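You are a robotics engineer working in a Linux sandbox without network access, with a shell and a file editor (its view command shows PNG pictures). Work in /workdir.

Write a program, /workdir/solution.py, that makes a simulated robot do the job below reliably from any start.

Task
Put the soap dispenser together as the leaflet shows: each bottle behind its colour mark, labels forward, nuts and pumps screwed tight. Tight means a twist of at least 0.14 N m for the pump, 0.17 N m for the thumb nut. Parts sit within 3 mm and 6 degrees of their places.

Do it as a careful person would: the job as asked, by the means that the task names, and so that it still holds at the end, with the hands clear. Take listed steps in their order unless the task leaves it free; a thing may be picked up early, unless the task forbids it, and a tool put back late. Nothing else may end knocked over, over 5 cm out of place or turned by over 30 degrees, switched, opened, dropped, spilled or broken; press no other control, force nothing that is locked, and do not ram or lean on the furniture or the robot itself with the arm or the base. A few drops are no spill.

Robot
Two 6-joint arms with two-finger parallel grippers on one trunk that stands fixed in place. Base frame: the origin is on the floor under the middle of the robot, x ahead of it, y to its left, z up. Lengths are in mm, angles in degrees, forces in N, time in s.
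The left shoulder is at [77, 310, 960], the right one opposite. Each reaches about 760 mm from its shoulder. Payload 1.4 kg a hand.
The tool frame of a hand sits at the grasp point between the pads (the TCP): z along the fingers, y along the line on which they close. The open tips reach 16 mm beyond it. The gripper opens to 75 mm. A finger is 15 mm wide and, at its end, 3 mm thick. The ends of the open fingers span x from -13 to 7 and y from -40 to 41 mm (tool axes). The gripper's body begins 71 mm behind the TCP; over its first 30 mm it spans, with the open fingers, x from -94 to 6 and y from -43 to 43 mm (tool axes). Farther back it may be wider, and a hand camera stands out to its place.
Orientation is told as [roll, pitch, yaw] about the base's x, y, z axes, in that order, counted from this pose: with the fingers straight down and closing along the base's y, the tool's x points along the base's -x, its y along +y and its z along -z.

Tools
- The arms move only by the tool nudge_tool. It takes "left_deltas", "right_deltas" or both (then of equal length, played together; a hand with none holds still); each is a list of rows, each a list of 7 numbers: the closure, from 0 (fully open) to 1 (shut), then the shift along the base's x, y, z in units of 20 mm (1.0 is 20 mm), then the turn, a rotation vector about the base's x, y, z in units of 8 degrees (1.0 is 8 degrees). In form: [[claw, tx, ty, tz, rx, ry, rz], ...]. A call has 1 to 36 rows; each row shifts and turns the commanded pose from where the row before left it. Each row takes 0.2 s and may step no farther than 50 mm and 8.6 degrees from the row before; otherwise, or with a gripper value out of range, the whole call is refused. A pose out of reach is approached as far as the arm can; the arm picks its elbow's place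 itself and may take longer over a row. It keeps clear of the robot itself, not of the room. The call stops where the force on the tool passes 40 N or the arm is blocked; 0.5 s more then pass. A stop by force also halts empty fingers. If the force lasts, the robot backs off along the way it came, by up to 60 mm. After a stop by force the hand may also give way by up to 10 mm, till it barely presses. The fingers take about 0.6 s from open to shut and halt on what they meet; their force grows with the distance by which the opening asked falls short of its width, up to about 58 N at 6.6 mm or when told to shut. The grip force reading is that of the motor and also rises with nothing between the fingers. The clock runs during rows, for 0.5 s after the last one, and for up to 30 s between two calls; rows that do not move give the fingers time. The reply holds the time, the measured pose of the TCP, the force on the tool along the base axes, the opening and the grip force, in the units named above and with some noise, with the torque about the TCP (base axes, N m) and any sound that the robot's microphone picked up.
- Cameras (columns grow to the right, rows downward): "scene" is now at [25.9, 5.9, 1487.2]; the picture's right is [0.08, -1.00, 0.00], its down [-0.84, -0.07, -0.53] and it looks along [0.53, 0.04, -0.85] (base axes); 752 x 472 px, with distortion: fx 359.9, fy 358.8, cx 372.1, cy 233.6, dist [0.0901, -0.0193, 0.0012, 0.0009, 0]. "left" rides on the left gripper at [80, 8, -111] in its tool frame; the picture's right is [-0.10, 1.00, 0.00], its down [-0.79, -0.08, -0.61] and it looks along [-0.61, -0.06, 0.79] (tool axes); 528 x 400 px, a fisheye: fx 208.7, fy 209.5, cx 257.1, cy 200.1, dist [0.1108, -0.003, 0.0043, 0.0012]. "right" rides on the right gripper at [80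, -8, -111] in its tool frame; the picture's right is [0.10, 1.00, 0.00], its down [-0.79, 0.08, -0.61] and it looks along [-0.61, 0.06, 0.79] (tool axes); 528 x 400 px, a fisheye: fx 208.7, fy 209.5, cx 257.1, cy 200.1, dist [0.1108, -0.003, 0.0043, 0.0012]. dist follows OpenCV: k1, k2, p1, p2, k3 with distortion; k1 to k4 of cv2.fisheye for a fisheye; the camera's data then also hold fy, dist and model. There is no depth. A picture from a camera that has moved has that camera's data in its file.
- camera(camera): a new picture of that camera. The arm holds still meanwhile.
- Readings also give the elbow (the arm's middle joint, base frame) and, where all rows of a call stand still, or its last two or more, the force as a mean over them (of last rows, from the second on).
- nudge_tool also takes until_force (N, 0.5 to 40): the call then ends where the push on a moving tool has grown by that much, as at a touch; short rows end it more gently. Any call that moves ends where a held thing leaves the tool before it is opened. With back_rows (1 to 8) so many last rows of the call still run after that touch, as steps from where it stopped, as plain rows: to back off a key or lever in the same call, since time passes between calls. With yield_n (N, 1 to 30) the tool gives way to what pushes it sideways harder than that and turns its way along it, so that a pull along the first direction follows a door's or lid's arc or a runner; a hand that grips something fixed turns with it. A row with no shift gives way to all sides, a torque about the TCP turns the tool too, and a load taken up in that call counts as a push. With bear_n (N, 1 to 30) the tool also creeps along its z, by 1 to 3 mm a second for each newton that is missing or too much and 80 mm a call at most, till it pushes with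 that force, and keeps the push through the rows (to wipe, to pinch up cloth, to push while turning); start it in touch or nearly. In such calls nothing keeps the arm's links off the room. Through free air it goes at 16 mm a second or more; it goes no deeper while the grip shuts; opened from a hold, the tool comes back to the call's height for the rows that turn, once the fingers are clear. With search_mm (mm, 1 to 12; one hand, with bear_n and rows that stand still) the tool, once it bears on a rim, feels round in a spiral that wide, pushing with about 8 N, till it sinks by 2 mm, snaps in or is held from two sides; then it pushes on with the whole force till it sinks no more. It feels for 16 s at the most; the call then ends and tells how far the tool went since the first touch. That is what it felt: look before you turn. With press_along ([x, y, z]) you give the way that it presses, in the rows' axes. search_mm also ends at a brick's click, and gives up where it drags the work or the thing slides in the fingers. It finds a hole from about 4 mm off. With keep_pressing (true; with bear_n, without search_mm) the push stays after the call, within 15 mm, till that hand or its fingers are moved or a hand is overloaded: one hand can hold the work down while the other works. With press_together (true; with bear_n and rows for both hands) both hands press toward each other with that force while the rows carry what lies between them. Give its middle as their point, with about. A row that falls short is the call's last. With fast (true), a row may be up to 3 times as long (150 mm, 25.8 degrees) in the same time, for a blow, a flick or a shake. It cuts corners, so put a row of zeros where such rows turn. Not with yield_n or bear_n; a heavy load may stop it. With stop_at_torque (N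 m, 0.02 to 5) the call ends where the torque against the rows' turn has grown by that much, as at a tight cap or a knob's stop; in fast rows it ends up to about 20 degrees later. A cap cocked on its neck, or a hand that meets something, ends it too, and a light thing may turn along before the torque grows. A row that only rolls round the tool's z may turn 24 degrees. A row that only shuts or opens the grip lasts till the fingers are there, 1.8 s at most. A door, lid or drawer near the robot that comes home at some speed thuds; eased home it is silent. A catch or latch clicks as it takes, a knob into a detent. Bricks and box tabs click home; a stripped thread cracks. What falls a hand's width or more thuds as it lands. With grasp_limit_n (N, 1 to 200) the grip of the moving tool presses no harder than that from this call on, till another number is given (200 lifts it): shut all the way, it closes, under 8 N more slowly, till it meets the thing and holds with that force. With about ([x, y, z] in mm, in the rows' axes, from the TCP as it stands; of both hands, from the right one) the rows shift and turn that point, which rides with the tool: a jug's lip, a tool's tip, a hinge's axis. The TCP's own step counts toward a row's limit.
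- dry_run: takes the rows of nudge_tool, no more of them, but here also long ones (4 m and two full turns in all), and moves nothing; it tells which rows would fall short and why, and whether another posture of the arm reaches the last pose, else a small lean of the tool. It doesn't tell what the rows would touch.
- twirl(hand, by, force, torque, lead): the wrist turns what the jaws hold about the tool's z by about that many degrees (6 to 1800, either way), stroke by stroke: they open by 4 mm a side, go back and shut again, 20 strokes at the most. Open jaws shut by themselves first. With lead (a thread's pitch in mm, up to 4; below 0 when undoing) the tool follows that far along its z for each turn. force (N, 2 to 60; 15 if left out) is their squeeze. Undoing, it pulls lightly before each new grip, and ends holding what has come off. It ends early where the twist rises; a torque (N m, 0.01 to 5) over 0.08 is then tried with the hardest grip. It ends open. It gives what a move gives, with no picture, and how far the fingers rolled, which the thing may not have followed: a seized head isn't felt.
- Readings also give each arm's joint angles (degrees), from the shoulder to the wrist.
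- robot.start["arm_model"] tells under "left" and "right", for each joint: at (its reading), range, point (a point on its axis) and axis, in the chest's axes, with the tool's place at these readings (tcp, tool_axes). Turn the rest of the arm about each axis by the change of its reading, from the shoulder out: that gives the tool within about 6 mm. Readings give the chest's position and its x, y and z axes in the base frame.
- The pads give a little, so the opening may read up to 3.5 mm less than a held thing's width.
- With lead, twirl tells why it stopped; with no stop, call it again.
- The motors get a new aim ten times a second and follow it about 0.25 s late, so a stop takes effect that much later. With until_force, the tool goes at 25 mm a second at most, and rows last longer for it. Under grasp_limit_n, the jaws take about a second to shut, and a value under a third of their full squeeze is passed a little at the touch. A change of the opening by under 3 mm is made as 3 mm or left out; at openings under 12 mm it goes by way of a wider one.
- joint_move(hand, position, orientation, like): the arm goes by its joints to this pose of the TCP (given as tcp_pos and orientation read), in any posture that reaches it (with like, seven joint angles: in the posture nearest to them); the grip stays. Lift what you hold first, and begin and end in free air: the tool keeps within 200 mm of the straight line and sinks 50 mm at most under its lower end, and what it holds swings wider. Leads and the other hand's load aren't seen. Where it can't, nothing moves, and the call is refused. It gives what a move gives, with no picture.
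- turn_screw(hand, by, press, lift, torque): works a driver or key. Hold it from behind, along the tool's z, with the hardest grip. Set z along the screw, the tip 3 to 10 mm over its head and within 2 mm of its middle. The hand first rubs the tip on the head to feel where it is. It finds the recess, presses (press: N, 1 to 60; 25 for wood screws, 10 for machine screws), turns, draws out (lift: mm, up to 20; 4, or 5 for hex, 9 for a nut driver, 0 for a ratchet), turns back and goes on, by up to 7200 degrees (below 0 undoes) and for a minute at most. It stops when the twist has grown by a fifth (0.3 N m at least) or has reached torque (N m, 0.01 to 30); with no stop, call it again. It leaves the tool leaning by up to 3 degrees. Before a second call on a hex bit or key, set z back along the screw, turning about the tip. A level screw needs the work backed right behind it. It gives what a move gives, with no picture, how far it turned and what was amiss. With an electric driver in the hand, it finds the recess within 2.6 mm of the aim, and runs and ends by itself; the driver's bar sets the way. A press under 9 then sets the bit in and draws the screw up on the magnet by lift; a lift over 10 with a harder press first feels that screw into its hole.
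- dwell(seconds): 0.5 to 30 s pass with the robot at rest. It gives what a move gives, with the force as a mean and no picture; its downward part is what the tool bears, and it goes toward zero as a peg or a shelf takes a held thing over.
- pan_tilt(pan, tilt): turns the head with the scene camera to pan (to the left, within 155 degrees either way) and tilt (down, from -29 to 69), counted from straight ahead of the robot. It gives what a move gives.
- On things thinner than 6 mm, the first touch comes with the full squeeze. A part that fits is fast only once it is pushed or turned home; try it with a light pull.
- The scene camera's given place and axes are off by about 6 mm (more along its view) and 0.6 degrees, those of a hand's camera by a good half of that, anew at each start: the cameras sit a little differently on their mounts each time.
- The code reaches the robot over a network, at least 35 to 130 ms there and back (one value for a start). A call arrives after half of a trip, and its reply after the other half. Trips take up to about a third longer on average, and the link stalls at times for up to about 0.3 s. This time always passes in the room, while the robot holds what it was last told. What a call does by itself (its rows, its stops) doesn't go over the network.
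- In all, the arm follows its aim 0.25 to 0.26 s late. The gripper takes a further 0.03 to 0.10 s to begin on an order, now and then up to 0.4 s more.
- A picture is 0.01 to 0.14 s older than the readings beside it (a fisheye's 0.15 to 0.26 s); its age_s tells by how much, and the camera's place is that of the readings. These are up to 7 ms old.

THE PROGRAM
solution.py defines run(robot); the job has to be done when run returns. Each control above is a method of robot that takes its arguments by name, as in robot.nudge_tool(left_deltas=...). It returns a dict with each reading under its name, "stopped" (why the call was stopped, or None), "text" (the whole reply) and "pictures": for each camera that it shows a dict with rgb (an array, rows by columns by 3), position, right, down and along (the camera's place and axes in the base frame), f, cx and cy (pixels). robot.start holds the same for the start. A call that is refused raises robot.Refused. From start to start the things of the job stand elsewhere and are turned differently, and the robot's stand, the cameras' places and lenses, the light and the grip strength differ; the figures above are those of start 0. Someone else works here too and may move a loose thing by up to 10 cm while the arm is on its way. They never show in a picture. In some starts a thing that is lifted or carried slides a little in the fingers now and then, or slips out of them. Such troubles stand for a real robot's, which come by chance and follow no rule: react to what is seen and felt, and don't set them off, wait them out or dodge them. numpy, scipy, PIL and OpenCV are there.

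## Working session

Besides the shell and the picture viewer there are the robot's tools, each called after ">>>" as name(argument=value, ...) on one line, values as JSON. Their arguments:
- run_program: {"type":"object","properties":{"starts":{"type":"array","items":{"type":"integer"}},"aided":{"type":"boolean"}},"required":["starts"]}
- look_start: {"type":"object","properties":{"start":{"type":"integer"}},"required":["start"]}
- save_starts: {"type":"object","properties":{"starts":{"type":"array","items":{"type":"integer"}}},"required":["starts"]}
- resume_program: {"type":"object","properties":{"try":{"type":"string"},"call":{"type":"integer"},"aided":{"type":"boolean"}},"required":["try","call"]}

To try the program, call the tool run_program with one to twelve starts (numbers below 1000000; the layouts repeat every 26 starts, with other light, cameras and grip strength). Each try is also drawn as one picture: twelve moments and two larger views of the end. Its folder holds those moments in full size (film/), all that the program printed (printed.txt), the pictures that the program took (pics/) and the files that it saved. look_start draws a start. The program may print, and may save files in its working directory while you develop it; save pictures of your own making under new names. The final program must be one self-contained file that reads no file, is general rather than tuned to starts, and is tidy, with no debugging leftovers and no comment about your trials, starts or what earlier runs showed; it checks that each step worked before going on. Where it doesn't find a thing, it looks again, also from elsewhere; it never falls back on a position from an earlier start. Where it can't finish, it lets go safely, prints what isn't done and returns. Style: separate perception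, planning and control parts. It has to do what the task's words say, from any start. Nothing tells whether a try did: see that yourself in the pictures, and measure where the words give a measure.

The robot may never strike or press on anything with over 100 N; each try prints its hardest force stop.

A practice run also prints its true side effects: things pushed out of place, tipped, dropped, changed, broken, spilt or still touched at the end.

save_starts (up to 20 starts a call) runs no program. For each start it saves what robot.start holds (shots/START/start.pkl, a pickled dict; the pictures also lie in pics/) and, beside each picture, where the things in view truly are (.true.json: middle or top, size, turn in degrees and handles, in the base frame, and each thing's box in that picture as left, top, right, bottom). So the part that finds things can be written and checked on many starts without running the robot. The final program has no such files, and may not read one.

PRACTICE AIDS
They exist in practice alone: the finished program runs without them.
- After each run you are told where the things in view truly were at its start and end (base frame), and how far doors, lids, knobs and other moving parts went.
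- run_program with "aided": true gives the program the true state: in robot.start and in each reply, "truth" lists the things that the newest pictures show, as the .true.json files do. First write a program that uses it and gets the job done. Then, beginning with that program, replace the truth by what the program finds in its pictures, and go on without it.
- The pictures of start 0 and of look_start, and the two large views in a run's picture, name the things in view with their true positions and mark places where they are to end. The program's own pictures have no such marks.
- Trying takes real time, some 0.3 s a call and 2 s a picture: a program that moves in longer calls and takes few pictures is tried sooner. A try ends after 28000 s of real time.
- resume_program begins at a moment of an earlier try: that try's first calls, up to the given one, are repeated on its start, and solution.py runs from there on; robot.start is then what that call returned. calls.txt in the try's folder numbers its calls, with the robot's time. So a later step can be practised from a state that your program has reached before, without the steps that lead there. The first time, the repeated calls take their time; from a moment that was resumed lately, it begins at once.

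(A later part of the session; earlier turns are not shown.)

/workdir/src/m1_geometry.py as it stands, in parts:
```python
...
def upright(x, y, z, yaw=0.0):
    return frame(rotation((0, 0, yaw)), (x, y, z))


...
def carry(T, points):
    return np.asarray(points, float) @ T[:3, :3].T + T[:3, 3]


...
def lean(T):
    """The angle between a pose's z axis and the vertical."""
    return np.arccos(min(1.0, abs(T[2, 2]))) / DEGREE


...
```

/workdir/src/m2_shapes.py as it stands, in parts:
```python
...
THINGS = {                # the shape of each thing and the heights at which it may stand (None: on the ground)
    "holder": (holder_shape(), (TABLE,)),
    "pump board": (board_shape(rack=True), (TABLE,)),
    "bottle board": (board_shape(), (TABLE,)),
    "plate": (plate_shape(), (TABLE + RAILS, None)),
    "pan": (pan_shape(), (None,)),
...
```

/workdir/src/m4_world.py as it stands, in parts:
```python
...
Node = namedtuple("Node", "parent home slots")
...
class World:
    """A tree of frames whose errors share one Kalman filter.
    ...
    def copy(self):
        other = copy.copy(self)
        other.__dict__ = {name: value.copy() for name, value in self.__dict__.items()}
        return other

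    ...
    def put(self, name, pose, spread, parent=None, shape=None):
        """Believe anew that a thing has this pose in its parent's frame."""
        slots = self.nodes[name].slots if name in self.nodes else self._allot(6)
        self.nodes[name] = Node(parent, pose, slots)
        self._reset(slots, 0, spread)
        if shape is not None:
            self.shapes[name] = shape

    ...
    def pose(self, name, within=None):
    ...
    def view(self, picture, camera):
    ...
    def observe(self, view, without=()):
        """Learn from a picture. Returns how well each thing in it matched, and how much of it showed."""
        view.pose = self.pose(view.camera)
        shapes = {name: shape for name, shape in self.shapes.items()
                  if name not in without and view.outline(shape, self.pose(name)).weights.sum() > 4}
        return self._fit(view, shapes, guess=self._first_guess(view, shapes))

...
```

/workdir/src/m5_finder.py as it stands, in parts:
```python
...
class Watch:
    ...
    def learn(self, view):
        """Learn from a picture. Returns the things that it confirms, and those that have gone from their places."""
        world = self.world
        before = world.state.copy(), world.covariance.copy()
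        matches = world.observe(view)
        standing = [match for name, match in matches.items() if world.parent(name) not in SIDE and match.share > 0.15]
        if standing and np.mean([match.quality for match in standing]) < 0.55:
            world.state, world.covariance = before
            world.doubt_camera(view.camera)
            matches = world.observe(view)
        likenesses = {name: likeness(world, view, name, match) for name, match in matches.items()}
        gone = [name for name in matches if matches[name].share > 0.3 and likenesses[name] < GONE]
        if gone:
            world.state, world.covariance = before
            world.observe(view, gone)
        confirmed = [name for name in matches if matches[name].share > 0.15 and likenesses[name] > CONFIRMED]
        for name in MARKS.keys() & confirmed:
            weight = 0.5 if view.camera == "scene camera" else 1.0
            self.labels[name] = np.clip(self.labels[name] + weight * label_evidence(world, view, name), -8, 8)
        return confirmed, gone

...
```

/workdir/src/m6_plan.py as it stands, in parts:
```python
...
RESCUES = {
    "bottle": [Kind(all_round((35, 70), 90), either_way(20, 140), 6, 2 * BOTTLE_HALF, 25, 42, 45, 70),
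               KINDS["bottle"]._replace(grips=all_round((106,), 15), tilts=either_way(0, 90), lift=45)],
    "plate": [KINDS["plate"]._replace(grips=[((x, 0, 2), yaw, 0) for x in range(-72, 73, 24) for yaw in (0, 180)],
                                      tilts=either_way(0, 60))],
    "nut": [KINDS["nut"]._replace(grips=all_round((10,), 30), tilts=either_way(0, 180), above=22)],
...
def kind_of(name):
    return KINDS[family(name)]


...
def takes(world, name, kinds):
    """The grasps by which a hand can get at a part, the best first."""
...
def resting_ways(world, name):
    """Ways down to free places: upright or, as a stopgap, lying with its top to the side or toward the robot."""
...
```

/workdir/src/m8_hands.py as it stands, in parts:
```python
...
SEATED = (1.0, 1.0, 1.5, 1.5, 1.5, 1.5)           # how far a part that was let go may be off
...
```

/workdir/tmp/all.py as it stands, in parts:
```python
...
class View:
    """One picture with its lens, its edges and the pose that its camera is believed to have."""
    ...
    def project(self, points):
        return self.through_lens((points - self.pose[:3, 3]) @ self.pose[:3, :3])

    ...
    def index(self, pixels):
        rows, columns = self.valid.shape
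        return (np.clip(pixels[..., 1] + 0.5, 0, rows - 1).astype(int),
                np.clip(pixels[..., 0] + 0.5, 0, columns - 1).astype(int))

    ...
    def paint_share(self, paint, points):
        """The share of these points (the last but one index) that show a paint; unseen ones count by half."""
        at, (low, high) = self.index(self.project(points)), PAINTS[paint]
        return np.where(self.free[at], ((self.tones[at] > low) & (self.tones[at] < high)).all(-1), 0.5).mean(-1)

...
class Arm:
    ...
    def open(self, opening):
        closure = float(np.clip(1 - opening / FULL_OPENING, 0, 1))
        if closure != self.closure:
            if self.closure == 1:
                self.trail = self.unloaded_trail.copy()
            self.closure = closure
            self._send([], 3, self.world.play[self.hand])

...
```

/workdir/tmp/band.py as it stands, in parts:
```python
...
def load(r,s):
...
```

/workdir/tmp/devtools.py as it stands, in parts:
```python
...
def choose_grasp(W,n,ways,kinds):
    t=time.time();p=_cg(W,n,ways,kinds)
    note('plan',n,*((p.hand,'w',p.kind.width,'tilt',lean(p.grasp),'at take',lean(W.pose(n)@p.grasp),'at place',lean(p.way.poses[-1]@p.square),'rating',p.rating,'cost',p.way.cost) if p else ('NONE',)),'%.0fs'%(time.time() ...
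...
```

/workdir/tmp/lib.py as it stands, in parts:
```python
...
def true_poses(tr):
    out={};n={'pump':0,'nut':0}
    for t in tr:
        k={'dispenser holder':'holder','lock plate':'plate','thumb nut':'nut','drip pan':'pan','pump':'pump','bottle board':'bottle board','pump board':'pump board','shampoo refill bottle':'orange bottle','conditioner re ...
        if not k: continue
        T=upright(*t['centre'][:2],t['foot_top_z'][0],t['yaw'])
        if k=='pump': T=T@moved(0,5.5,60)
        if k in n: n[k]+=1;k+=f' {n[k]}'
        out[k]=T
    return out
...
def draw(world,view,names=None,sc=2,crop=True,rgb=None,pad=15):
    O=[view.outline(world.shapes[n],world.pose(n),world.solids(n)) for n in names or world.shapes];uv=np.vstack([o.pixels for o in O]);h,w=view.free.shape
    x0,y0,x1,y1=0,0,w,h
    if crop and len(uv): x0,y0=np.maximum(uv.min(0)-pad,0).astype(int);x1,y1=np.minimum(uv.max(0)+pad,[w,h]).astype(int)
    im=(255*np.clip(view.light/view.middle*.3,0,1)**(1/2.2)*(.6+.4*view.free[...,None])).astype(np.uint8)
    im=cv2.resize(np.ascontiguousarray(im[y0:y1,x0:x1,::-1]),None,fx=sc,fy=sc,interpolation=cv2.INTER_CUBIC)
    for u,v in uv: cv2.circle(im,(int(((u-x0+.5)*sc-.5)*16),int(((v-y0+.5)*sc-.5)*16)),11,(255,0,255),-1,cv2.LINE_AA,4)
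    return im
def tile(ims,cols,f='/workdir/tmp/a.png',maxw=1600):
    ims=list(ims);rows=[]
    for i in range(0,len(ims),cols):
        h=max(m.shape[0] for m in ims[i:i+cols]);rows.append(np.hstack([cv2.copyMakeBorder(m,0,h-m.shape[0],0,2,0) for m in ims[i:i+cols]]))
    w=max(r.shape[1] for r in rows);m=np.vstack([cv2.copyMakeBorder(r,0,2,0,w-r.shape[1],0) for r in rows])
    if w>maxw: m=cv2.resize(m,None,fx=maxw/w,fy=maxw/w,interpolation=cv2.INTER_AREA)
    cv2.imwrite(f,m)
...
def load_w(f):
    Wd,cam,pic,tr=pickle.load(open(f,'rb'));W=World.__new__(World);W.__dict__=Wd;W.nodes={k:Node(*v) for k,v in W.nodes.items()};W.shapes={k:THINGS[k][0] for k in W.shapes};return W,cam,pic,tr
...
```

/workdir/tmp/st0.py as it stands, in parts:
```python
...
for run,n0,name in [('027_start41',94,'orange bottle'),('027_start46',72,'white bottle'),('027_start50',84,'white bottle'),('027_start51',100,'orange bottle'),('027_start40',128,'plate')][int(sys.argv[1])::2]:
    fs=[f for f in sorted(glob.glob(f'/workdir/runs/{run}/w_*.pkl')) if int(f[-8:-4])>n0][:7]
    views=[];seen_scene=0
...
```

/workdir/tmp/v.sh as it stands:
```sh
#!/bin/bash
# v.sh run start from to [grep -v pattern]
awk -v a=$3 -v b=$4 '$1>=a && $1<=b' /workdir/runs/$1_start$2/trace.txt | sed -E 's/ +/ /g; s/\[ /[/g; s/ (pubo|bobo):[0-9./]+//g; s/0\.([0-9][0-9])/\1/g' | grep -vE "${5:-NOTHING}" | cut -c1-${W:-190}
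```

```bash
cd /workdir; for s in 57 61 63; do echo "-- $s"; grep -nE "TROUBLE|lose|stray|search" runs/034_start$s/trace.txt | sed -E 's/ +/ /g' | cut -c1-170 | grep -vE "^[0-9]+: [12] "; done; for s in 57 61 63; do echo "-- $s"; grep -E "search .* nut" runs/034_start$s/trace.txt | sed -E 's/ +/ /g' | cut -c1-170; done
```

```text
-- 57
3: 4 12 search holder T(374.0 150.0 798 y18 t0) err(-5.8 -12.3 0.0 y-0 l0)
4: 4 12 search pump board 
5: 4 12 search bottle board T(127.9 319.1 4 y-105 t0) err(-3.7 -5.4 0.0 y0 l0)
6: 4 12 search plate T(-86.4 -204.3 23 y-17 t0) err(1.9 0.9 0.0 y0 l0)
7: 4 12 search pan T(14.1 315.1 17 y49 t0) err(-2.0 -5.4 0.5 y-0 l0)
8: 4 12 search first pump T(13.3 -376.5 73 y-107 t0) err(1.8 2.3 0.3 y2 l0)
9: 4 12 search second pump T(33.0 -309.3 73 y-107 t0) err(2.3 2.0 0.3 y0 l0)
10: 4 12 search third pump T(53.7 -242.5 73 y-107 t0) err(1.4 2.1 0.3 y1 l0)
11: 4 12 search orange bottle T(215.4 239.1 66 y-105 t0) err(-3.5 -2.3 0.0 y3 l0)
12: 4 12 search green bottle T(113.5 249.1 66 y-170 t0) err(-2.0 -2.4 0.0 y1 l0)
13: 4 12 search white bottle T(191.6 337.3 66 y-169 t0) err(-4.5 -4.8 0.0 y4 l0)
14: 4 12 search first nut T(-179.6 -290.7 16 y-107 t0) err(2.7 1.0 0.5 y-0 l0)
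15: 4 12 search second nut T(-179.6 -290.7 16 y-107 t0) err(2.8 1.1 0.5 y-0 l0)
321: 282 683 TROUBLE in see the second nut is not where it was
325: 286 697 lose second nut
334: 294 722 find_stray second nut 4 rating 0.81 13s
335: 294 722 stray second nut True None T(23.1 -297.0 16 y61 t0) err(-0.3 -0.1 0.1 y0 l6)
423: 414 1024 TROUBLE in see the second nut is not where it was
428: 419 1038 lose second nut
437: 428 1065 find_stray second nut 4 rating 0.69 8s
438: 428 1065 stray second nut True holder T(108.0 22.8 114 y98 t0) err(-0.1 -1.0 0.7 y-0 l2)
-- 61
3: 4 12 search holder T(343.0 160.0 798 y177 t0) err(-12.0 1.2 0.0 y0 l0)
4: 4 12 search pump board 
5: 4 12 search bottle board T(-23.4 -299.6 4 y85 t0) err(1.1 4.0 0.0 y-0 l0)
6: 4 12 search plate T(-38.0 132.2 23 y-178 t0) err(-0.4 -0.1 0.0 y0 l0)
7: 4 12 search pan T(45.0 -323.1 17 y-95 t0) err(-0.4 3.3 0.5 y-0 l0)
8: 4 12 search first pump T(-188.0 262.5 73 y92 t0) err(0.4 -1.4 0.3 y1 l0)
9: 4 12 search second pump T(-185.3 192.6 73 y92 t0) err(0.1 -1.0 0.3 y0 l0)
10: 4 12 search third pump T(-183.7 122.6 73 y92 t0) err(1.2 -0.8 0.3 y0 l0)
11: 4 12 search orange bottle T(-123.8 -235.8 66 y85 t0) err(1.9 2.6 0.0 y1 l0)
12: 4 12 search green bottle T(-19.2 -244.3 66 y85 t0) err(1.2 2.5 0.0 y-2 l0)
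13: 4 12 search white bottle T(-74.7 -333.4 66 y-50 t0) err(1.3 4.4 0.0 y5 l0)
14: 4 12 search first nut T(-72.6 239.5 16 y83 t0) err(-1.2 -0.9 0.5 y-0 l0)
15: 4 12 search second nut no
52: 24 96 TROUBLE in lift the left arm was stopped: stopped in row 5 (left hand): the held thing left the tool; the commanded pose is now the measured one
54: 24 96 lose green bottle
56: 29 106 search second nut no
65: 37 130 find_stray green bottle 4 rating 0.7 14s
66: 37 130 stray green bottle True None T(-21.1 -246.4 66 y85 t0) err(1.4 1.2 -0.2 y0 l0)
317: 271 652 search second nut no
320: 273 655 search second nut no
323: 275 658 search second nut no
332: 283 685 find_stray second nut 4 rating 0.0 13s
333: 283 685 stray second nut False 
338: 287 710 find_stray second nut 6 rating 0.0 20s
339: 287 710 stray second nut False 
348: 297 754 find_stray second nut 4 rating 0.8 12s
349: 297 754 stray second nut True None T(2.3 261.5 16 y44 t0) err(-0.9 0.9 1.4 y0 l1)
-- 63
3: 4 12 search holder T(484.0 7.0 798 y-76 t0) err(-6.0 -11.2 0.0 y0 l0)
4: 4 12 search pump board T(242.1 -153.1 40 y-18 t0) err(-0.7 1.0 -36.0 y-0 l0)
5: 4 12 search bottle board T(-338.1 -0.2 4 y-12 t0) err(4.3 1.6 -0.0 y-0 l0)
6: 4 12 search plate T(169.6 -167.0 23 y72 t0) err(-1.4 1.1 0.0 y-1 l0)
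7: 4 12 search pan T(-274.0 -111.0 17 y-159 t0) err(1.3 2.9 0.5 y-0 l0)
8: 4 12 search first pump T(276.5 -48.3 73 y-18 t0) err(-0.7 -0.3 0.3 y2 l0)
9: 4 12 search second pump T(209.6 -27.5 73 y-18 t0) err(-0.2 0.8 0.3 y1 l0)
10: 4 12 search third pump T(343.2 -70.1 73 y-18 t0) err(-0.8 -0.5 0.3 y1 l0)
11: 4 12 search orange bottle T(-262.7 91.3 66 y-12 t0) err(2.5 1.1 0.0 y2 l0)
12: 4 12 search green bottle T(-272.1 4.0 66 y-167 t0) err(1.9 1.3 0.0 y2 l0)
13: 4 12 search white bottle T(-379.4 69.9 66 y-12 t0) err(2.8 2.5 0.0 y-2 l0)
14: 4 12 search first nut T(254.1 -262.3 16 y-18 t0) err(-1.5 0.9 0.5 y0 l0)
15: 4 12 search second nut T(254.1 -262.3 16 y-18 t0) err(-1.5 1.0 0.5 y0 l0)
352: 303 760 TROUBLE in see the second nut is not where it was
356: 306 769 lose second nut
365: 314 790 find_stray second nut 4 rating 0.75 16s
366: 314 790 stray second nut True None T(348.3 6.6 16 y-12 t0) err(1.2 3.7 -0.9 y0 l6)
-- 57
 4 12 search first nut T(-179.6 -290.7 16 y-107 t0) err(2.7 1.0 0.5 y-0 l0)
 4 12 search second nut T(-179.6 -290.7 16 y-107 t0) err(2.8 1.1 0.5 y-0 l0)
-- 61
 4 12 search first nut T(-72.6 239.5 16 y83 t0) err(-1.2 -0.9 0.5 y-0 l0)
 4 12 search second nut no
 29 106 search second nut no
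 271 652 search second nut no
 273 655 search second nut no
 275 658 search second nut no
-- 63
 4 12 search first nut T(254.1 -262.3 16 y-18 t0) err(-1.5 0.9 0.5 y0 l0)
 4 12 search second nut T(254.1 -262.3 16 y-18 t0) err(-1.5 1.0 0.5 y0 l0)
```

```bash
cd /workdir; cat tmp/o.py; cat > tmp/t.py <<'EOF'
exec(open('/workdir/tmp/lib.py').read())
ims=[]
for s in (57,61,63):
    W,cam,pic,tr=load_w('/workdir/runs/034_start%d/w_0004.pkl'%s)
    v=W.view(pic,cam);nuts=[t for t in tr if t['name']=='thumb nut'];print(s,[t['centre'] for t in nuts])
    uv=v.project(np.mean([t['centre'] for t in nuts],0)[None])[0].astype(int)
    im=pic['rgb'][uv[1]-50:uv[1]+50,uv[0]-60:uv[0]+60,::-1]
    ims.append(cv2.resize(np.ascontiguousarray(im),None,fx=4.3,fy=4.3,interpolation=cv2.INTER_CUBIC))
tile(ims,3)
EOF
OMP_NUM_THREADS=1 python3 tmp/t.py
```

```text
import sys,cv2,numpy as np,pickle
# o.py cols scale run_start:call[:x,y,halfsize] ...   tiles overlay pictures ("r" suffix on call: raw)
cols,sc=int(sys.argv[1]),float(sys.argv[2]);ims=[];crop=None
for a in sys.argv[3:]:
    p=a.split(':');r,s=p[0].split('_');c=p[1];d=f'/workdir/runs/{r}_start{s}/'
    if len(p)>2: crop=[int(v) for v in p[2].split(',')] if p[2] else None
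    if c[-1]=='r': im=cv2.resize(pickle.load(open(d+'w_%04d.pkl'%int(c[:-1]),'rb'))[2]['rgb'][...,::-1].copy(),None,fx=2,fy=2,interpolation=cv2.INTER_CUBIC)
    else: im=cv2.imread(d+'o_%04d.jpg'%int(c))
    if crop: x,y,h=[2*v for v in crop];im=im[max(0,y-h):y+h,max(0,x-h):x+h]
    im=cv2.resize(im,None,fx=sc/2,fy=sc/2,interpolation=cv2.INTER_AREA if sc<2 else cv2.INTER_CUBIC);cv2.putText(im,f'{s}:{c}',(3,14),0,.5,(0,255,255),1);ims.append(im)
rows=[]
for i in range(0,len(ims),cols):
    h=max(m.shape[0] for m in ims[i:i+cols]);rows.append(np.hstack([cv2.copyMakeBorder(m,0,h-m.shape[0],0,2,0) for m in ims[i:i+cols]]))
w=max(r.shape[1] for r in rows);cv2.imwrite('/workdir/tmp/a.png',np.vstack([cv2.copyMakeBorder(r,0,2,0,w-r.shape[1],0) for r in rows]))
57 [[293.0, -182.0, 756.0], [393.0, -189.0, 756.0]]
61 [[327.0, -101.0, 756.0], [403.0, -83.0, 756.0]]
63 [[291.0, -303.0, 756.0], [371.0, -309.0, 756.0]]
```

View /workdir/tmp/a.png

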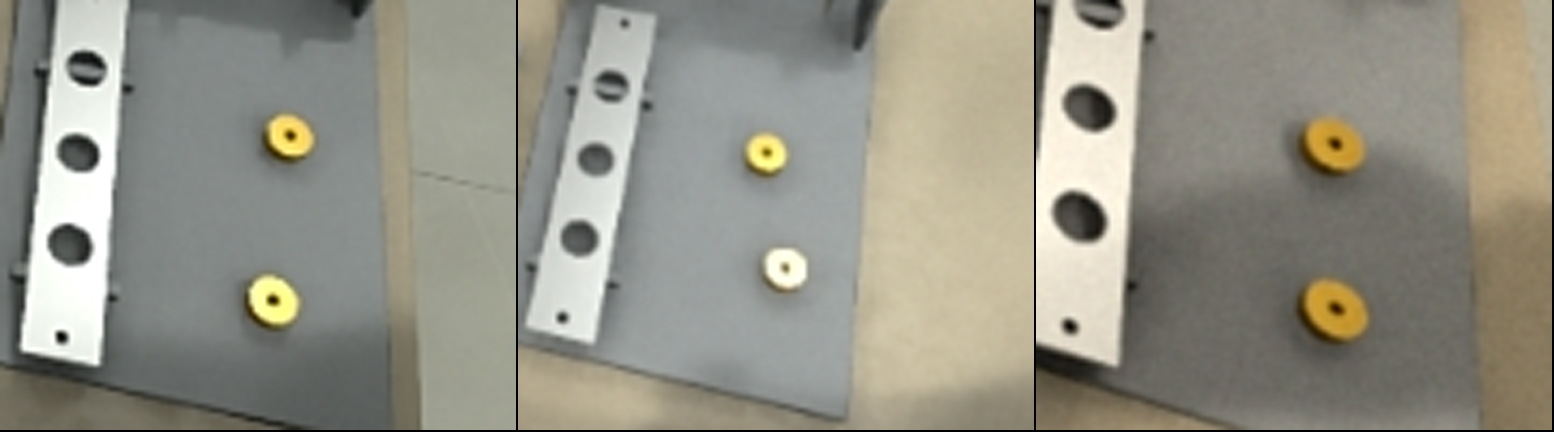

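```bash
cd /workdir; cat > tmp/t.py <<'EOF'
exec(open('/workdir/tmp/lib.py').read())
out=[]
for f in sorted(glob.glob('/workdir/runs/03[245]_start*/w_0004.pkl')):
    W,cam,pic,tr=load_w(f)
    if cam!='scene': continue
    v=W.view(pic,cam)
    # align the camera by the holder etc. using next picture's world
    W2=load_w(sorted(glob.glob(os.path.dirname(f)+'/w_*.pkl'))[1])[0]
    v.pose=W2.pose('scene camera')
    off=None
    for t in tr:
        if t['name']!='thumb nut': continue
        h=[x for x in tr if x['name']=='lock plate'][0];d=W2.pose('plate')[:3,3]-h['centre'];d[2]=0
        P=upright(*(np.array(t['centre'])+d)[:2],749)
        at=v.index(v.project(carry(P,THINGS['first nut'][0].patches)))
        out.append((f.split('/')[-2],np.median(v.tones[at],0),np.median(pic['rgb'][at],0),v.paint_share('brass',carry(P,THINGS['first nut'][0].patches))))
for o in sorted(out,key=lambda o:-o[1][2])[:12]: print(*o)
EOF
OMP_NUM_THREADS=1 python3 tmp/t.py; cat tmp/surv.py; cat tmp/st0.py; cat tmp/fake2.py
```

```text
034_start61 [ 1.93  0.06 -0.2 ] [255. 255. 229.] 0.0
034_start59 [ 1.89  0.04 -1.08] [255. 250. 146.] 1.0
034_start57 [ 2.2   0.08 -1.13] [255.  254.5 147. ] 1.0
035_start57 [ 2.2   0.08 -1.13] [255. 255. 151.] 1.0
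034_start55 [ 2.16 -0.01 -1.16] [255.  253.5 144. ] 1.0
035_start58 [ 1.92  0.04 -1.26] [255. 252. 133.] 1.0
034_start58 [ 1.9   0.05 -1.27] [255.  251.5 136.5] 1.0
034_start61 [ 1.67  0.13 -1.28] [255.  248.5 136.5] 1.0
035_start58 [ 1.77  0.25 -1.36] [255.  231.5 115. ] 1.0
034_start60 [ 1.42  0.26 -1.37] [255. 255. 141.] 1.0
035_start54 [ 1.42  0.08 -1.42] [255.  254.  131.5] 1.0
034_start54 [ 1.44  0.08 -1.47] [255. 254. 128.] 1.0
exec(open('/workdir/tmp/lib.py').read())
from PIL import Image
def pic(f): return {**json.load(open(f[:-4]+'.json')),'rgb':np.asarray(Image.open(f).convert('RGB'))}
class R:
    def __init__(s,n,p): s.start=pickle.load(open(f'/workdir/shots/{n%26}/start.pkl','rb'));s.p=p or s.start['pictures']['scene']
    def camera(s,camera): return {'pictures':{'scene':s.p}}
def go(n,p):
    r=R(n,p);W=World(r.start);w=Watch(r,W);w.survey();T=true_poses(truth(n));out=[]
    E={k:W.pose(k) for k in W.shapes}
    for k in THINGS:
        ts=[P for q,P in T.items() if q==k or q.split()[0]==k.split()[-1] and q[-1].isdigit()]
        if k not in E: out.append('-'+k);continue
        d=min([length(E[k][:2,3]-P[:2,3]) for P in ts] or [999])
        if d>32: out.append('%s %.0f'%(k,d))
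    print(n,out,flush=True)
for a in sys.argv[1:]:
    n=int(a)
    fs=sorted(f for f in glob.glob(f'/workdir/runs/0[2-9][0-9]_start{n}/pics/*_scene.png') if '000_' not in f) if n>25 else [None]
    go(n,pic(fs[0]) if fs[0] else None)
exec(open('/workdir/tmp/lib.py').read())
ims=[]
for run,n0,name in [('027_start41',94,'orange bottle'),('027_start46',72,'white bottle'),('027_start50',84,'white bottle'),('027_start51',100,'orange bottle'),('027_start40',128,'plate')][int(sys.argv[1])::2]:
    fs=[f for f in sorted(glob.glob(f'/workdir/runs/{run}/w_*.pkl')) if int(f[-8:-4])>n0][:7]
    views=[];seen_scene=0
    for f in fs:
        W,cam,pic,tr=load_w(f)
        if cam=='scene' and seen_scene: continue
        seen_scene|=cam=='scene'
        W.forget(name);v=W.view(pic,cam);W.observe(v)
        if all(length(v.pose[:3,3]-u.pose[:3,3])>40 for u in views): views.append(v)
    t,_=true_of(W,name,tr);views=views[:4]
    t0=time.time();r,pose=find_stray(W,views,name,np.array(t['centre'])+(40,-30,0))
    print(run,name,len(views),'%.0fs'%(time.time()-t0),'rating %.2f'%r,t['centre'],t['tilt'],pose is not None and (carry(pose,CENTRE[family(name)])-t['centre'],lean(pose)),flush=True)
exec(open('/workdir/tmp/fake.py').read())
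IMS=[]
# part falls at a random place along its way; planning only
name=sys.argv[1].replace('_',' ');idx={'green bottle':2,'white bottle':3,'orange bottle':4,'plate':5,'first nut':6,'second nut':7,'first pump':8,'third pump':10,'pan':11}[name]
for s in map(int,sys.argv[2:]):
    CUR[0]=None;R=Fake(s);P=truth_world(s);J=Job(R);st_=J.steps();
    for x in st_[:idx]: J.attempt(*x)
    J.hands.park(*SIDE);snap=pickle.dumps((J.world.state,J.world.covariance));J0=copy.deepcopy((J.world.copy().__dict__,{h:{k:v for k,v in a.__dict__.items() if k not in('robot','world','reply')} for h,a in J.hands.arms.items()}))
    rng=np.random.default_rng(s);a,b=J.world.pose(name)[:3,3],J.world.pose('holder')[:3,3];sh=THINGS[name][0]
    for k in range(4):
        d=copy.deepcopy(J0);J.world.__dict__=d[0];J.hands.parked={'left','right'}
        for h in d[1]: J.hands.arms[h].__dict__.update(d[1][h])
        while 1:
            p=a+(b-a)*rng.uniform()+rng.normal(0,45,3);tip={'bottle':90,'nut':rng.choice([90,180,37]),'pump':90}.get(family(name),0)
            T=upright(*p[:2],0,rng.uniform(0,360))@turned(x=tip)@turned(z=rng.choice([0,55+90,-55-90+360,180]) if 'pump' in name else 0)@moved(*-sh.middle);T=moved(z=ground(J.world,p)-carry(T,sh.points)[:,2].min())@T
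            if clearance(carry(moved(z=3)@T,sh.rows[:,:3]),J.world.solids(name))>2 and is_vacant(J.world,name,T): break
        J.world.put(name,T,SEATED);LOG.clear();t=time.time();t0=R.t
        ok=J.attempt(*st_[idx]);h=nearest_hand(p)
        if not ok:
            W=J.world;im=np.full((450,500,3),255,np.uint8)
            for n in W.shapes:
                for q in carry(W.pose(n),W.shapes[n].rows[:,:3]): cv2.circle(im,(int(310-q[1]/2),int(380-q[0]/2)),1 if n==name else 0,(0,0,255) if n==name else (0,0,0),-1)
            cv2.putText(im,'%d %d takes %d ways %d'%(s,k,len(takes(W,name,RESCUES[family(name)])),len(resting_ways(W,name))),(5,70),0,.5,(255,0,0));IMS.append(im[50:310])
        print(s,k,'OK' if ok else 'FAIL','r %d dir %d tip %d'%(length(p[:2]-shoulder(h)[:2]),wrap(np.arctan2(T[1,2],T[0,2])/DEGREE-bearing(h,p)),tip),'sim %d cpu %d'%(R.t-t0,time.time()-t),*LOG,flush=True)
if IMS: tile(IMS[:9],3,'/workdir/tmp/f_%s.png'%family(name))
```

```bash
cd /workdir; W=180 tmp/v.sh 034 52 318 380 "settle|line_up|  see" | head -60; ls runs/034_start52/s_*
```

```text
 318 785 == done screw the first nut on T(-107.9 21.8 114 y23 t0) err(-0.2 0.2 0.5 y-0 l0) | holder T(363.0 76.0 798 y-76 t0) err(1.2 -3.5 0.0 y0 l0)
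 318 785 == screw the second nut on
 318 785 plan second nut right w 24.0 tilt 0.0 at take 0.0 at place 0.0 rating 0.0 cost 0.0 1s
 318 785 take second nut
 318 785 grip second nut
 318 785 travel right
 322 802 see r fipu:84/24/82 thpu:78/95/76 !senu:08/1.00/04
 322 802 second nut on None T(361.3 81.0 16 y8 t0) err(6.8 -60.5 0.5 y-0 l0) 
 322 802 TROUBLE in see the second nut is not where it was
 322 802 clear
 326 814 see s holder:70/65/63 plate:78/76/74 pan:87/1.00/87 fipu:68/95/63 sepu:71/96/64 thpu:69/95/63 orbo:66/63/60 grbo:76/57/73 whbo:80/63/79 !senu:01/1.00/01 finu:80/1.00/79
 326 814 second nut on None T(361.3 81.0 16 y8 t0) err(6.9 -60.5 0.5 y-0 l0) 
 326 814 lose second nut
 326 814 see s holder:70/65/64 plate:78/76/73 pan:87/1.00/87 fipu:69/95/64 sepu:71/96/64 thpu:69/95/63 orbo:66/63/61 grbo:76/57/73 whbo:80/63/79 finu:79/1.00/79
 327 814 see s holder:71/65/64 plate:78/76/73 pan:87/1.00/87 fipu:69/95/64 sepu:71/96/64 thpu:69/95/64 orbo:67/63/61 grbo:76/57/73 whbo:80/63/79 finu:80/1.00/79
 327 814 travel right
 330 823 see r holder:68/30/67 plate:53/15/29 fipu:69/67/62 sepu:73/96/69 thpu:81/22/77
 330 823 travel right
 332 828 see r holder:63/22/59 plate:58/10/43 fipu:72/97/71 sepu:72/97/69 thpu:80/24/75
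 332 828 travel right
 334 834 see r holder:70/52/69 grbo:73/23/49 whbo:65/10/64
 334 834 find_stray second nut 4 rating 0.7 8s
 334 834 stray second nut True None T(361.3 81.0 16 y8 t0) err(-0.7 -2.3 5.9 y-0 l1)
 334 834 plan second nut NONE 1s
 334 834 plan second nut right w 24.0 tilt 50.0 at take 561 at place 40.0 rating -37.03 cost 75.0 2s
 334 834 take second nut
 334 834 grip second nut
 335 847 travel right
 337 851 see r holder:76/61/75 plate:48/1.00/48 fipu:80/77/78 thpu:80/18/78 orbo:77/27/50 grbo:63/58/51 whbo:71/27/29 finu:82/14/81 senu:69/1.00/68
 337 851 second nut on None T(361.3 81.0 16 y8 t0) err(-0.4 -1.7 5.4 y-0 l0) 
 339 854 see r holder:77/62/76 plate:46/1.00/46 fipu:77/62/75 thpu:79/12/78 orbo:76/24/57 grbo:61/55/46 whbo:71/24/02 senu:69/1.00/64
 339 854 second nut on None T(361.3 81.0 16 y8 t0) err(-0.8 -1.0 5.2 y-0 l1) 
 340 857 slide miss [-0.6 -2.2 -0. ] [0.1 0.4 -0.1] F [0.2 0.4 1.6]
 340 857 shut_on right second nut 40
 341 859 opening 22.6
 341 859 lift right second nut
 345 863 see r holder:77/61/76 plate:57/1.00/57 fipu:76/53/70 sepu:72/19/72 thpu:76/27/63 orbo:74/27/68 grbo:61/58/49 whbo:68/27/35 finu:67/15/58 senu:67/76/04
 345 863 second nut on right T(365.9 78.8 51 y9 t2) err(-1.2 0.1 -0.8 y-0 l10) grip [-3.1 -0.3 9.8 2.8 59.8 -1.9] 
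 345 863 put_down right second nut
 345 863 travel right
 347 871 see r fipu:79/46/74 sepu:82/33/81 !thpu:24/31/11 !senu:39/84/02
 347 871 second nut on right T(291.8 -36.7 60 y70 t77) err(-0.5 0.2 -6.3 y0 l89) grip [-6.1 -0.3 15. 2.8 59.8 -1.9] 
 349 875 see r fipu:77/58/74 sepu:83/37/82 !thpu:24/38/14 !senu:39/84/02
 349 875 second nut on right T(290.8 -36.4 67 y71 t78) err(-0.4 0.1 -6.6 y-0 l90) grip [-6.1 -0.3 15. 2.8 59.8 -1.9] 
 350 879 slide miss [-0.4 0. -0.4] [0.2 0.3 -0.6] F [-0.3 0.2 1.3]
 350 879 let_go right second nut
 354 884 see r fipu:79/45/74 sepu:83/33/82 !thpu:27/30/13 senu:45/1.00/43
 354 884 second nut on None T(288.6 -36.9 21 y74 t90) err(-1.3 -0.1 0.5 y0 l89) 
 354 884 travel right
 357 893 see r holder:73/57/71 plate:62/51/58 fipu:75/97/71 sepu:75/97/71 thpu:36/45/23 grbo:71/63/67 whbo:72/56/72 !senu:31/97/23
 357 893 second nut on None T(288.6 -36.9 21 y74 t90) err(-1.3 -0.1 0.5 y0 l89) 
 357 893 TROUBLE in see the second nut is not where it was
 357 893 clear
 361 906 see s holder:71/65/65 plate:78/76/74 pan:87/1.00/87 fipu:67/95/62 sepu:72/96/64 thpu:48/95/43 orbo:68/63/63 grbo:75/57/72 whbo:80/63/79 finu:80/1.00/79 senu:34/1.00/28
 361 906 second nut on None T(288.6 -36.9 21 y74 t90) err(-1.5 -0.1 0.1 y0 l89) 
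 361 906 lose second nut
 361 906 see s holder:71/65/65 plate:78/76/74 pan:87/1.00/87 fipu:67/95/62 sepu:72/96/64 thpu:49/95/45 orbo:68/63/63 grbo:75/57/72 whbo:80/63/79 finu:80/1.00/79
 362 906 see s holder:71/65/65 plate:78/76/74 pan:87/1.00/87 fipu:67/95/61 sepu:72/96/64 thpu:50/95/46 orbo:68/63/64 grbo:75/57/72 whbo:80/63/78 finu:79/1.00/79
 362 906 travel right
 364 914 see r holder:71/41/67 plate:61/35/58 sepu:72/96/67 thpu:73/17/60 grbo:70/63/65
runs/034_start52/s_0173.pkl
runs/034_start52/s_0334.pkl
runs/034_start52/s_0368.pkl
runs/034_start52/s_0384.pkl
runs/034_start52/s_0405.pkl
```

```bash
cd /workdir; cat > tmp/t.py <<'EOF'
exec(open('/workdir/tmp/lib.py').read())
def load_s(f):
    Wd,vs,n,place,tr,rating,pose=pickle.load(open(f,'rb'));W=World.__new__(World);W.__dict__=Wd;W.nodes={k:Node(*v) for k,v in W.nodes.items()};W.shapes={k:THINGS[k][0] for k in W.shapes}
    views=[]
    for pic,cam,P,free in vs:
        v=View(pic,cam);v.pose=P;v.free=free;views.append(v)
    return W,views,n,place,tr,rating,pose
W,views,n,place,tr,rating,pose=load_s('/workdir/runs/034_start52/s_0334.pkl')
print(n,rating,pose,[t for t in tr if t['name']=='thumb nut'])
W.put(n,pose,SEATED,None,THINGS[n][0]);print(W.pose(n,'pump board')[:3,3])
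ims=[]
for v in views:
    uv=v.project(pose[:3,3][None])[0].astype(int)
    im=draw(W,v,sc=3,crop=False);x,y=uv*3;h=170
    im=cv2.copyMakeBorder(im,h,h,h,h,0);ims.append(im[y:y+2*h,x:x+2*h])
tile(ims,4)
for z in (pose[2,3],749):
    W.put(n,upright(*pose[:2,3],z),SEATED)
    T=takes(W,n,[kind_of(n)]);print(z,len(T),[(t.hand,round(lean(t.grasp)),round(t.rating)) for t in T[:10]])
    T=takes(W,n,RESCUES['nut']);print(z,len(T),[(t.hand,round(lean(t.grasp)),round(t.rating)) for t in T[:10]])
    ws=resting_ways(W,n);print(len(ws),sum(lean(w.seat)<5 for w in ws))
    p=choose_grasp(W,n,ws,RESCUES['nut']);print(p and (p.hand,lean(p.grasp),p.rating,lean(p.way.seat),p.way.cost))
EOF
OMP_NUM_THREADS=1 python3 tmp/t.py; sed -n 2,7p tmp/t.py >> tmp/lib.py
```

```text
second nut 0.6978317094018285 [[  -0.68   -0.73    0.01  529.42]
 [  -0.73    0.68    0.01 -257.51]
 [  -0.01    0.     -1.    769.37]
 [   0.      0.      0.      1.  ]] [{'name': 'thumb nut', 'centre': [358.0, 186.0, 854.0], 'size': [25.0, 25.0, 15.0], 'yaw': -53.0, 'tilt': 0, 'foot_top_z': [847.0, 862.0]}, {'name': 'thumb nut', 'centre': [529.0, -255.0, 756.0], 'size': [25.0, 25.0, 15.0], 'yaw': -68.0, 'tilt': 0, 'foot_top_z': [749.0, 764.0]}]
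[47.77 67.13 29.37]
769.3679289837605 7 [('right', 40, -9), ('right', 40, -10), ('right', 20, -15), ('right', 30, -17), ('right', 30, -18), ('right', 30, -22), ('right', 40, -36)]
769.3679289837605 14 [('right', 40, -9), ('right', 50, -10), ('right', 50, -10), ('right', 40, -10), ('right', 20, -14), ('right', 30, -16), ('right', 30, -17), ('right', 50, -19), ('right', 40, -21), ('right', 30, -21)]
530 126
('right', np.float64(40.00000000000001), np.float64(-8.73541307814935), np.float64(0.0), np.float64(3.3367757996467082))
749 3 [('right', 40, -13), ('right', 30, -20), ('right', 40, -20)]
749 7 [('right', 40, -14), ('right', 10, -18), ('right', 30, -20), ('right', 40, -22), ('right', 10, -28), ('right', 30, -38), ('right', 40, -40)]
530 126
('right', np.float64(40.00000000000001), np.float64(-14.441610951864618), np.float64(0.0), np.float64(3.279516404071539))
```

View /workdir/tmp/a.png

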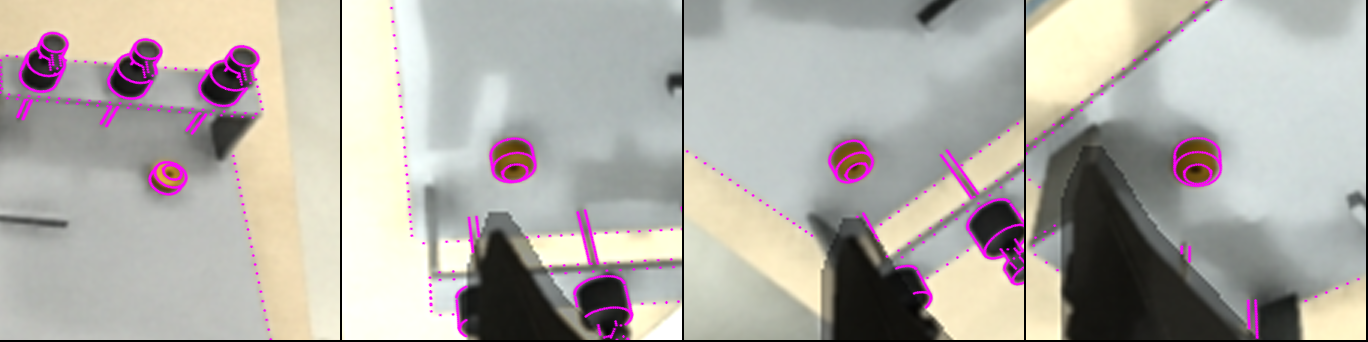

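```bash
cd /workdir; cat > tmp/t.py <<'EOF'
exec(open('/workdir/tmp/lib.py').read())
ims=[];raws=[]
for n in (345,349,354,357,364,366):
    W,cam,pic,tr=load_w('/workdir/runs/034_start52/w_%04d.pkl'%n)
    if 'second nut' not in W.shapes: W.shapes['second nut']=THINGS['second nut'][0]
    v=W.view(pic,cam);W.observe(v)
    uv=v.project(carry(W.pose('second nut'),[(0,0,8)]))[0].astype(int);sc=6
    x,y=uv*sc;h=130
    im=draw(W,v,['second nut'],sc=sc,crop=False);im=cv2.copyMakeBorder(im,h,h,h,h,0);ims.append(im[y:y+2*h,x:x+2*h])
    im=cv2.resize(pic['rgb'][...,::-1].copy(),None,fx=sc,fy=sc,interpolation=cv2.INTER_CUBIC);im=cv2.copyMakeBorder(im,h,h,h,h,0);raws.append(im[y:y+2*h,x:x+2*h])
tile(raws+ims,6)
EOF
OMP_NUM_THREADS=1 python3 tmp/t.py
```

```text
(no output)
```

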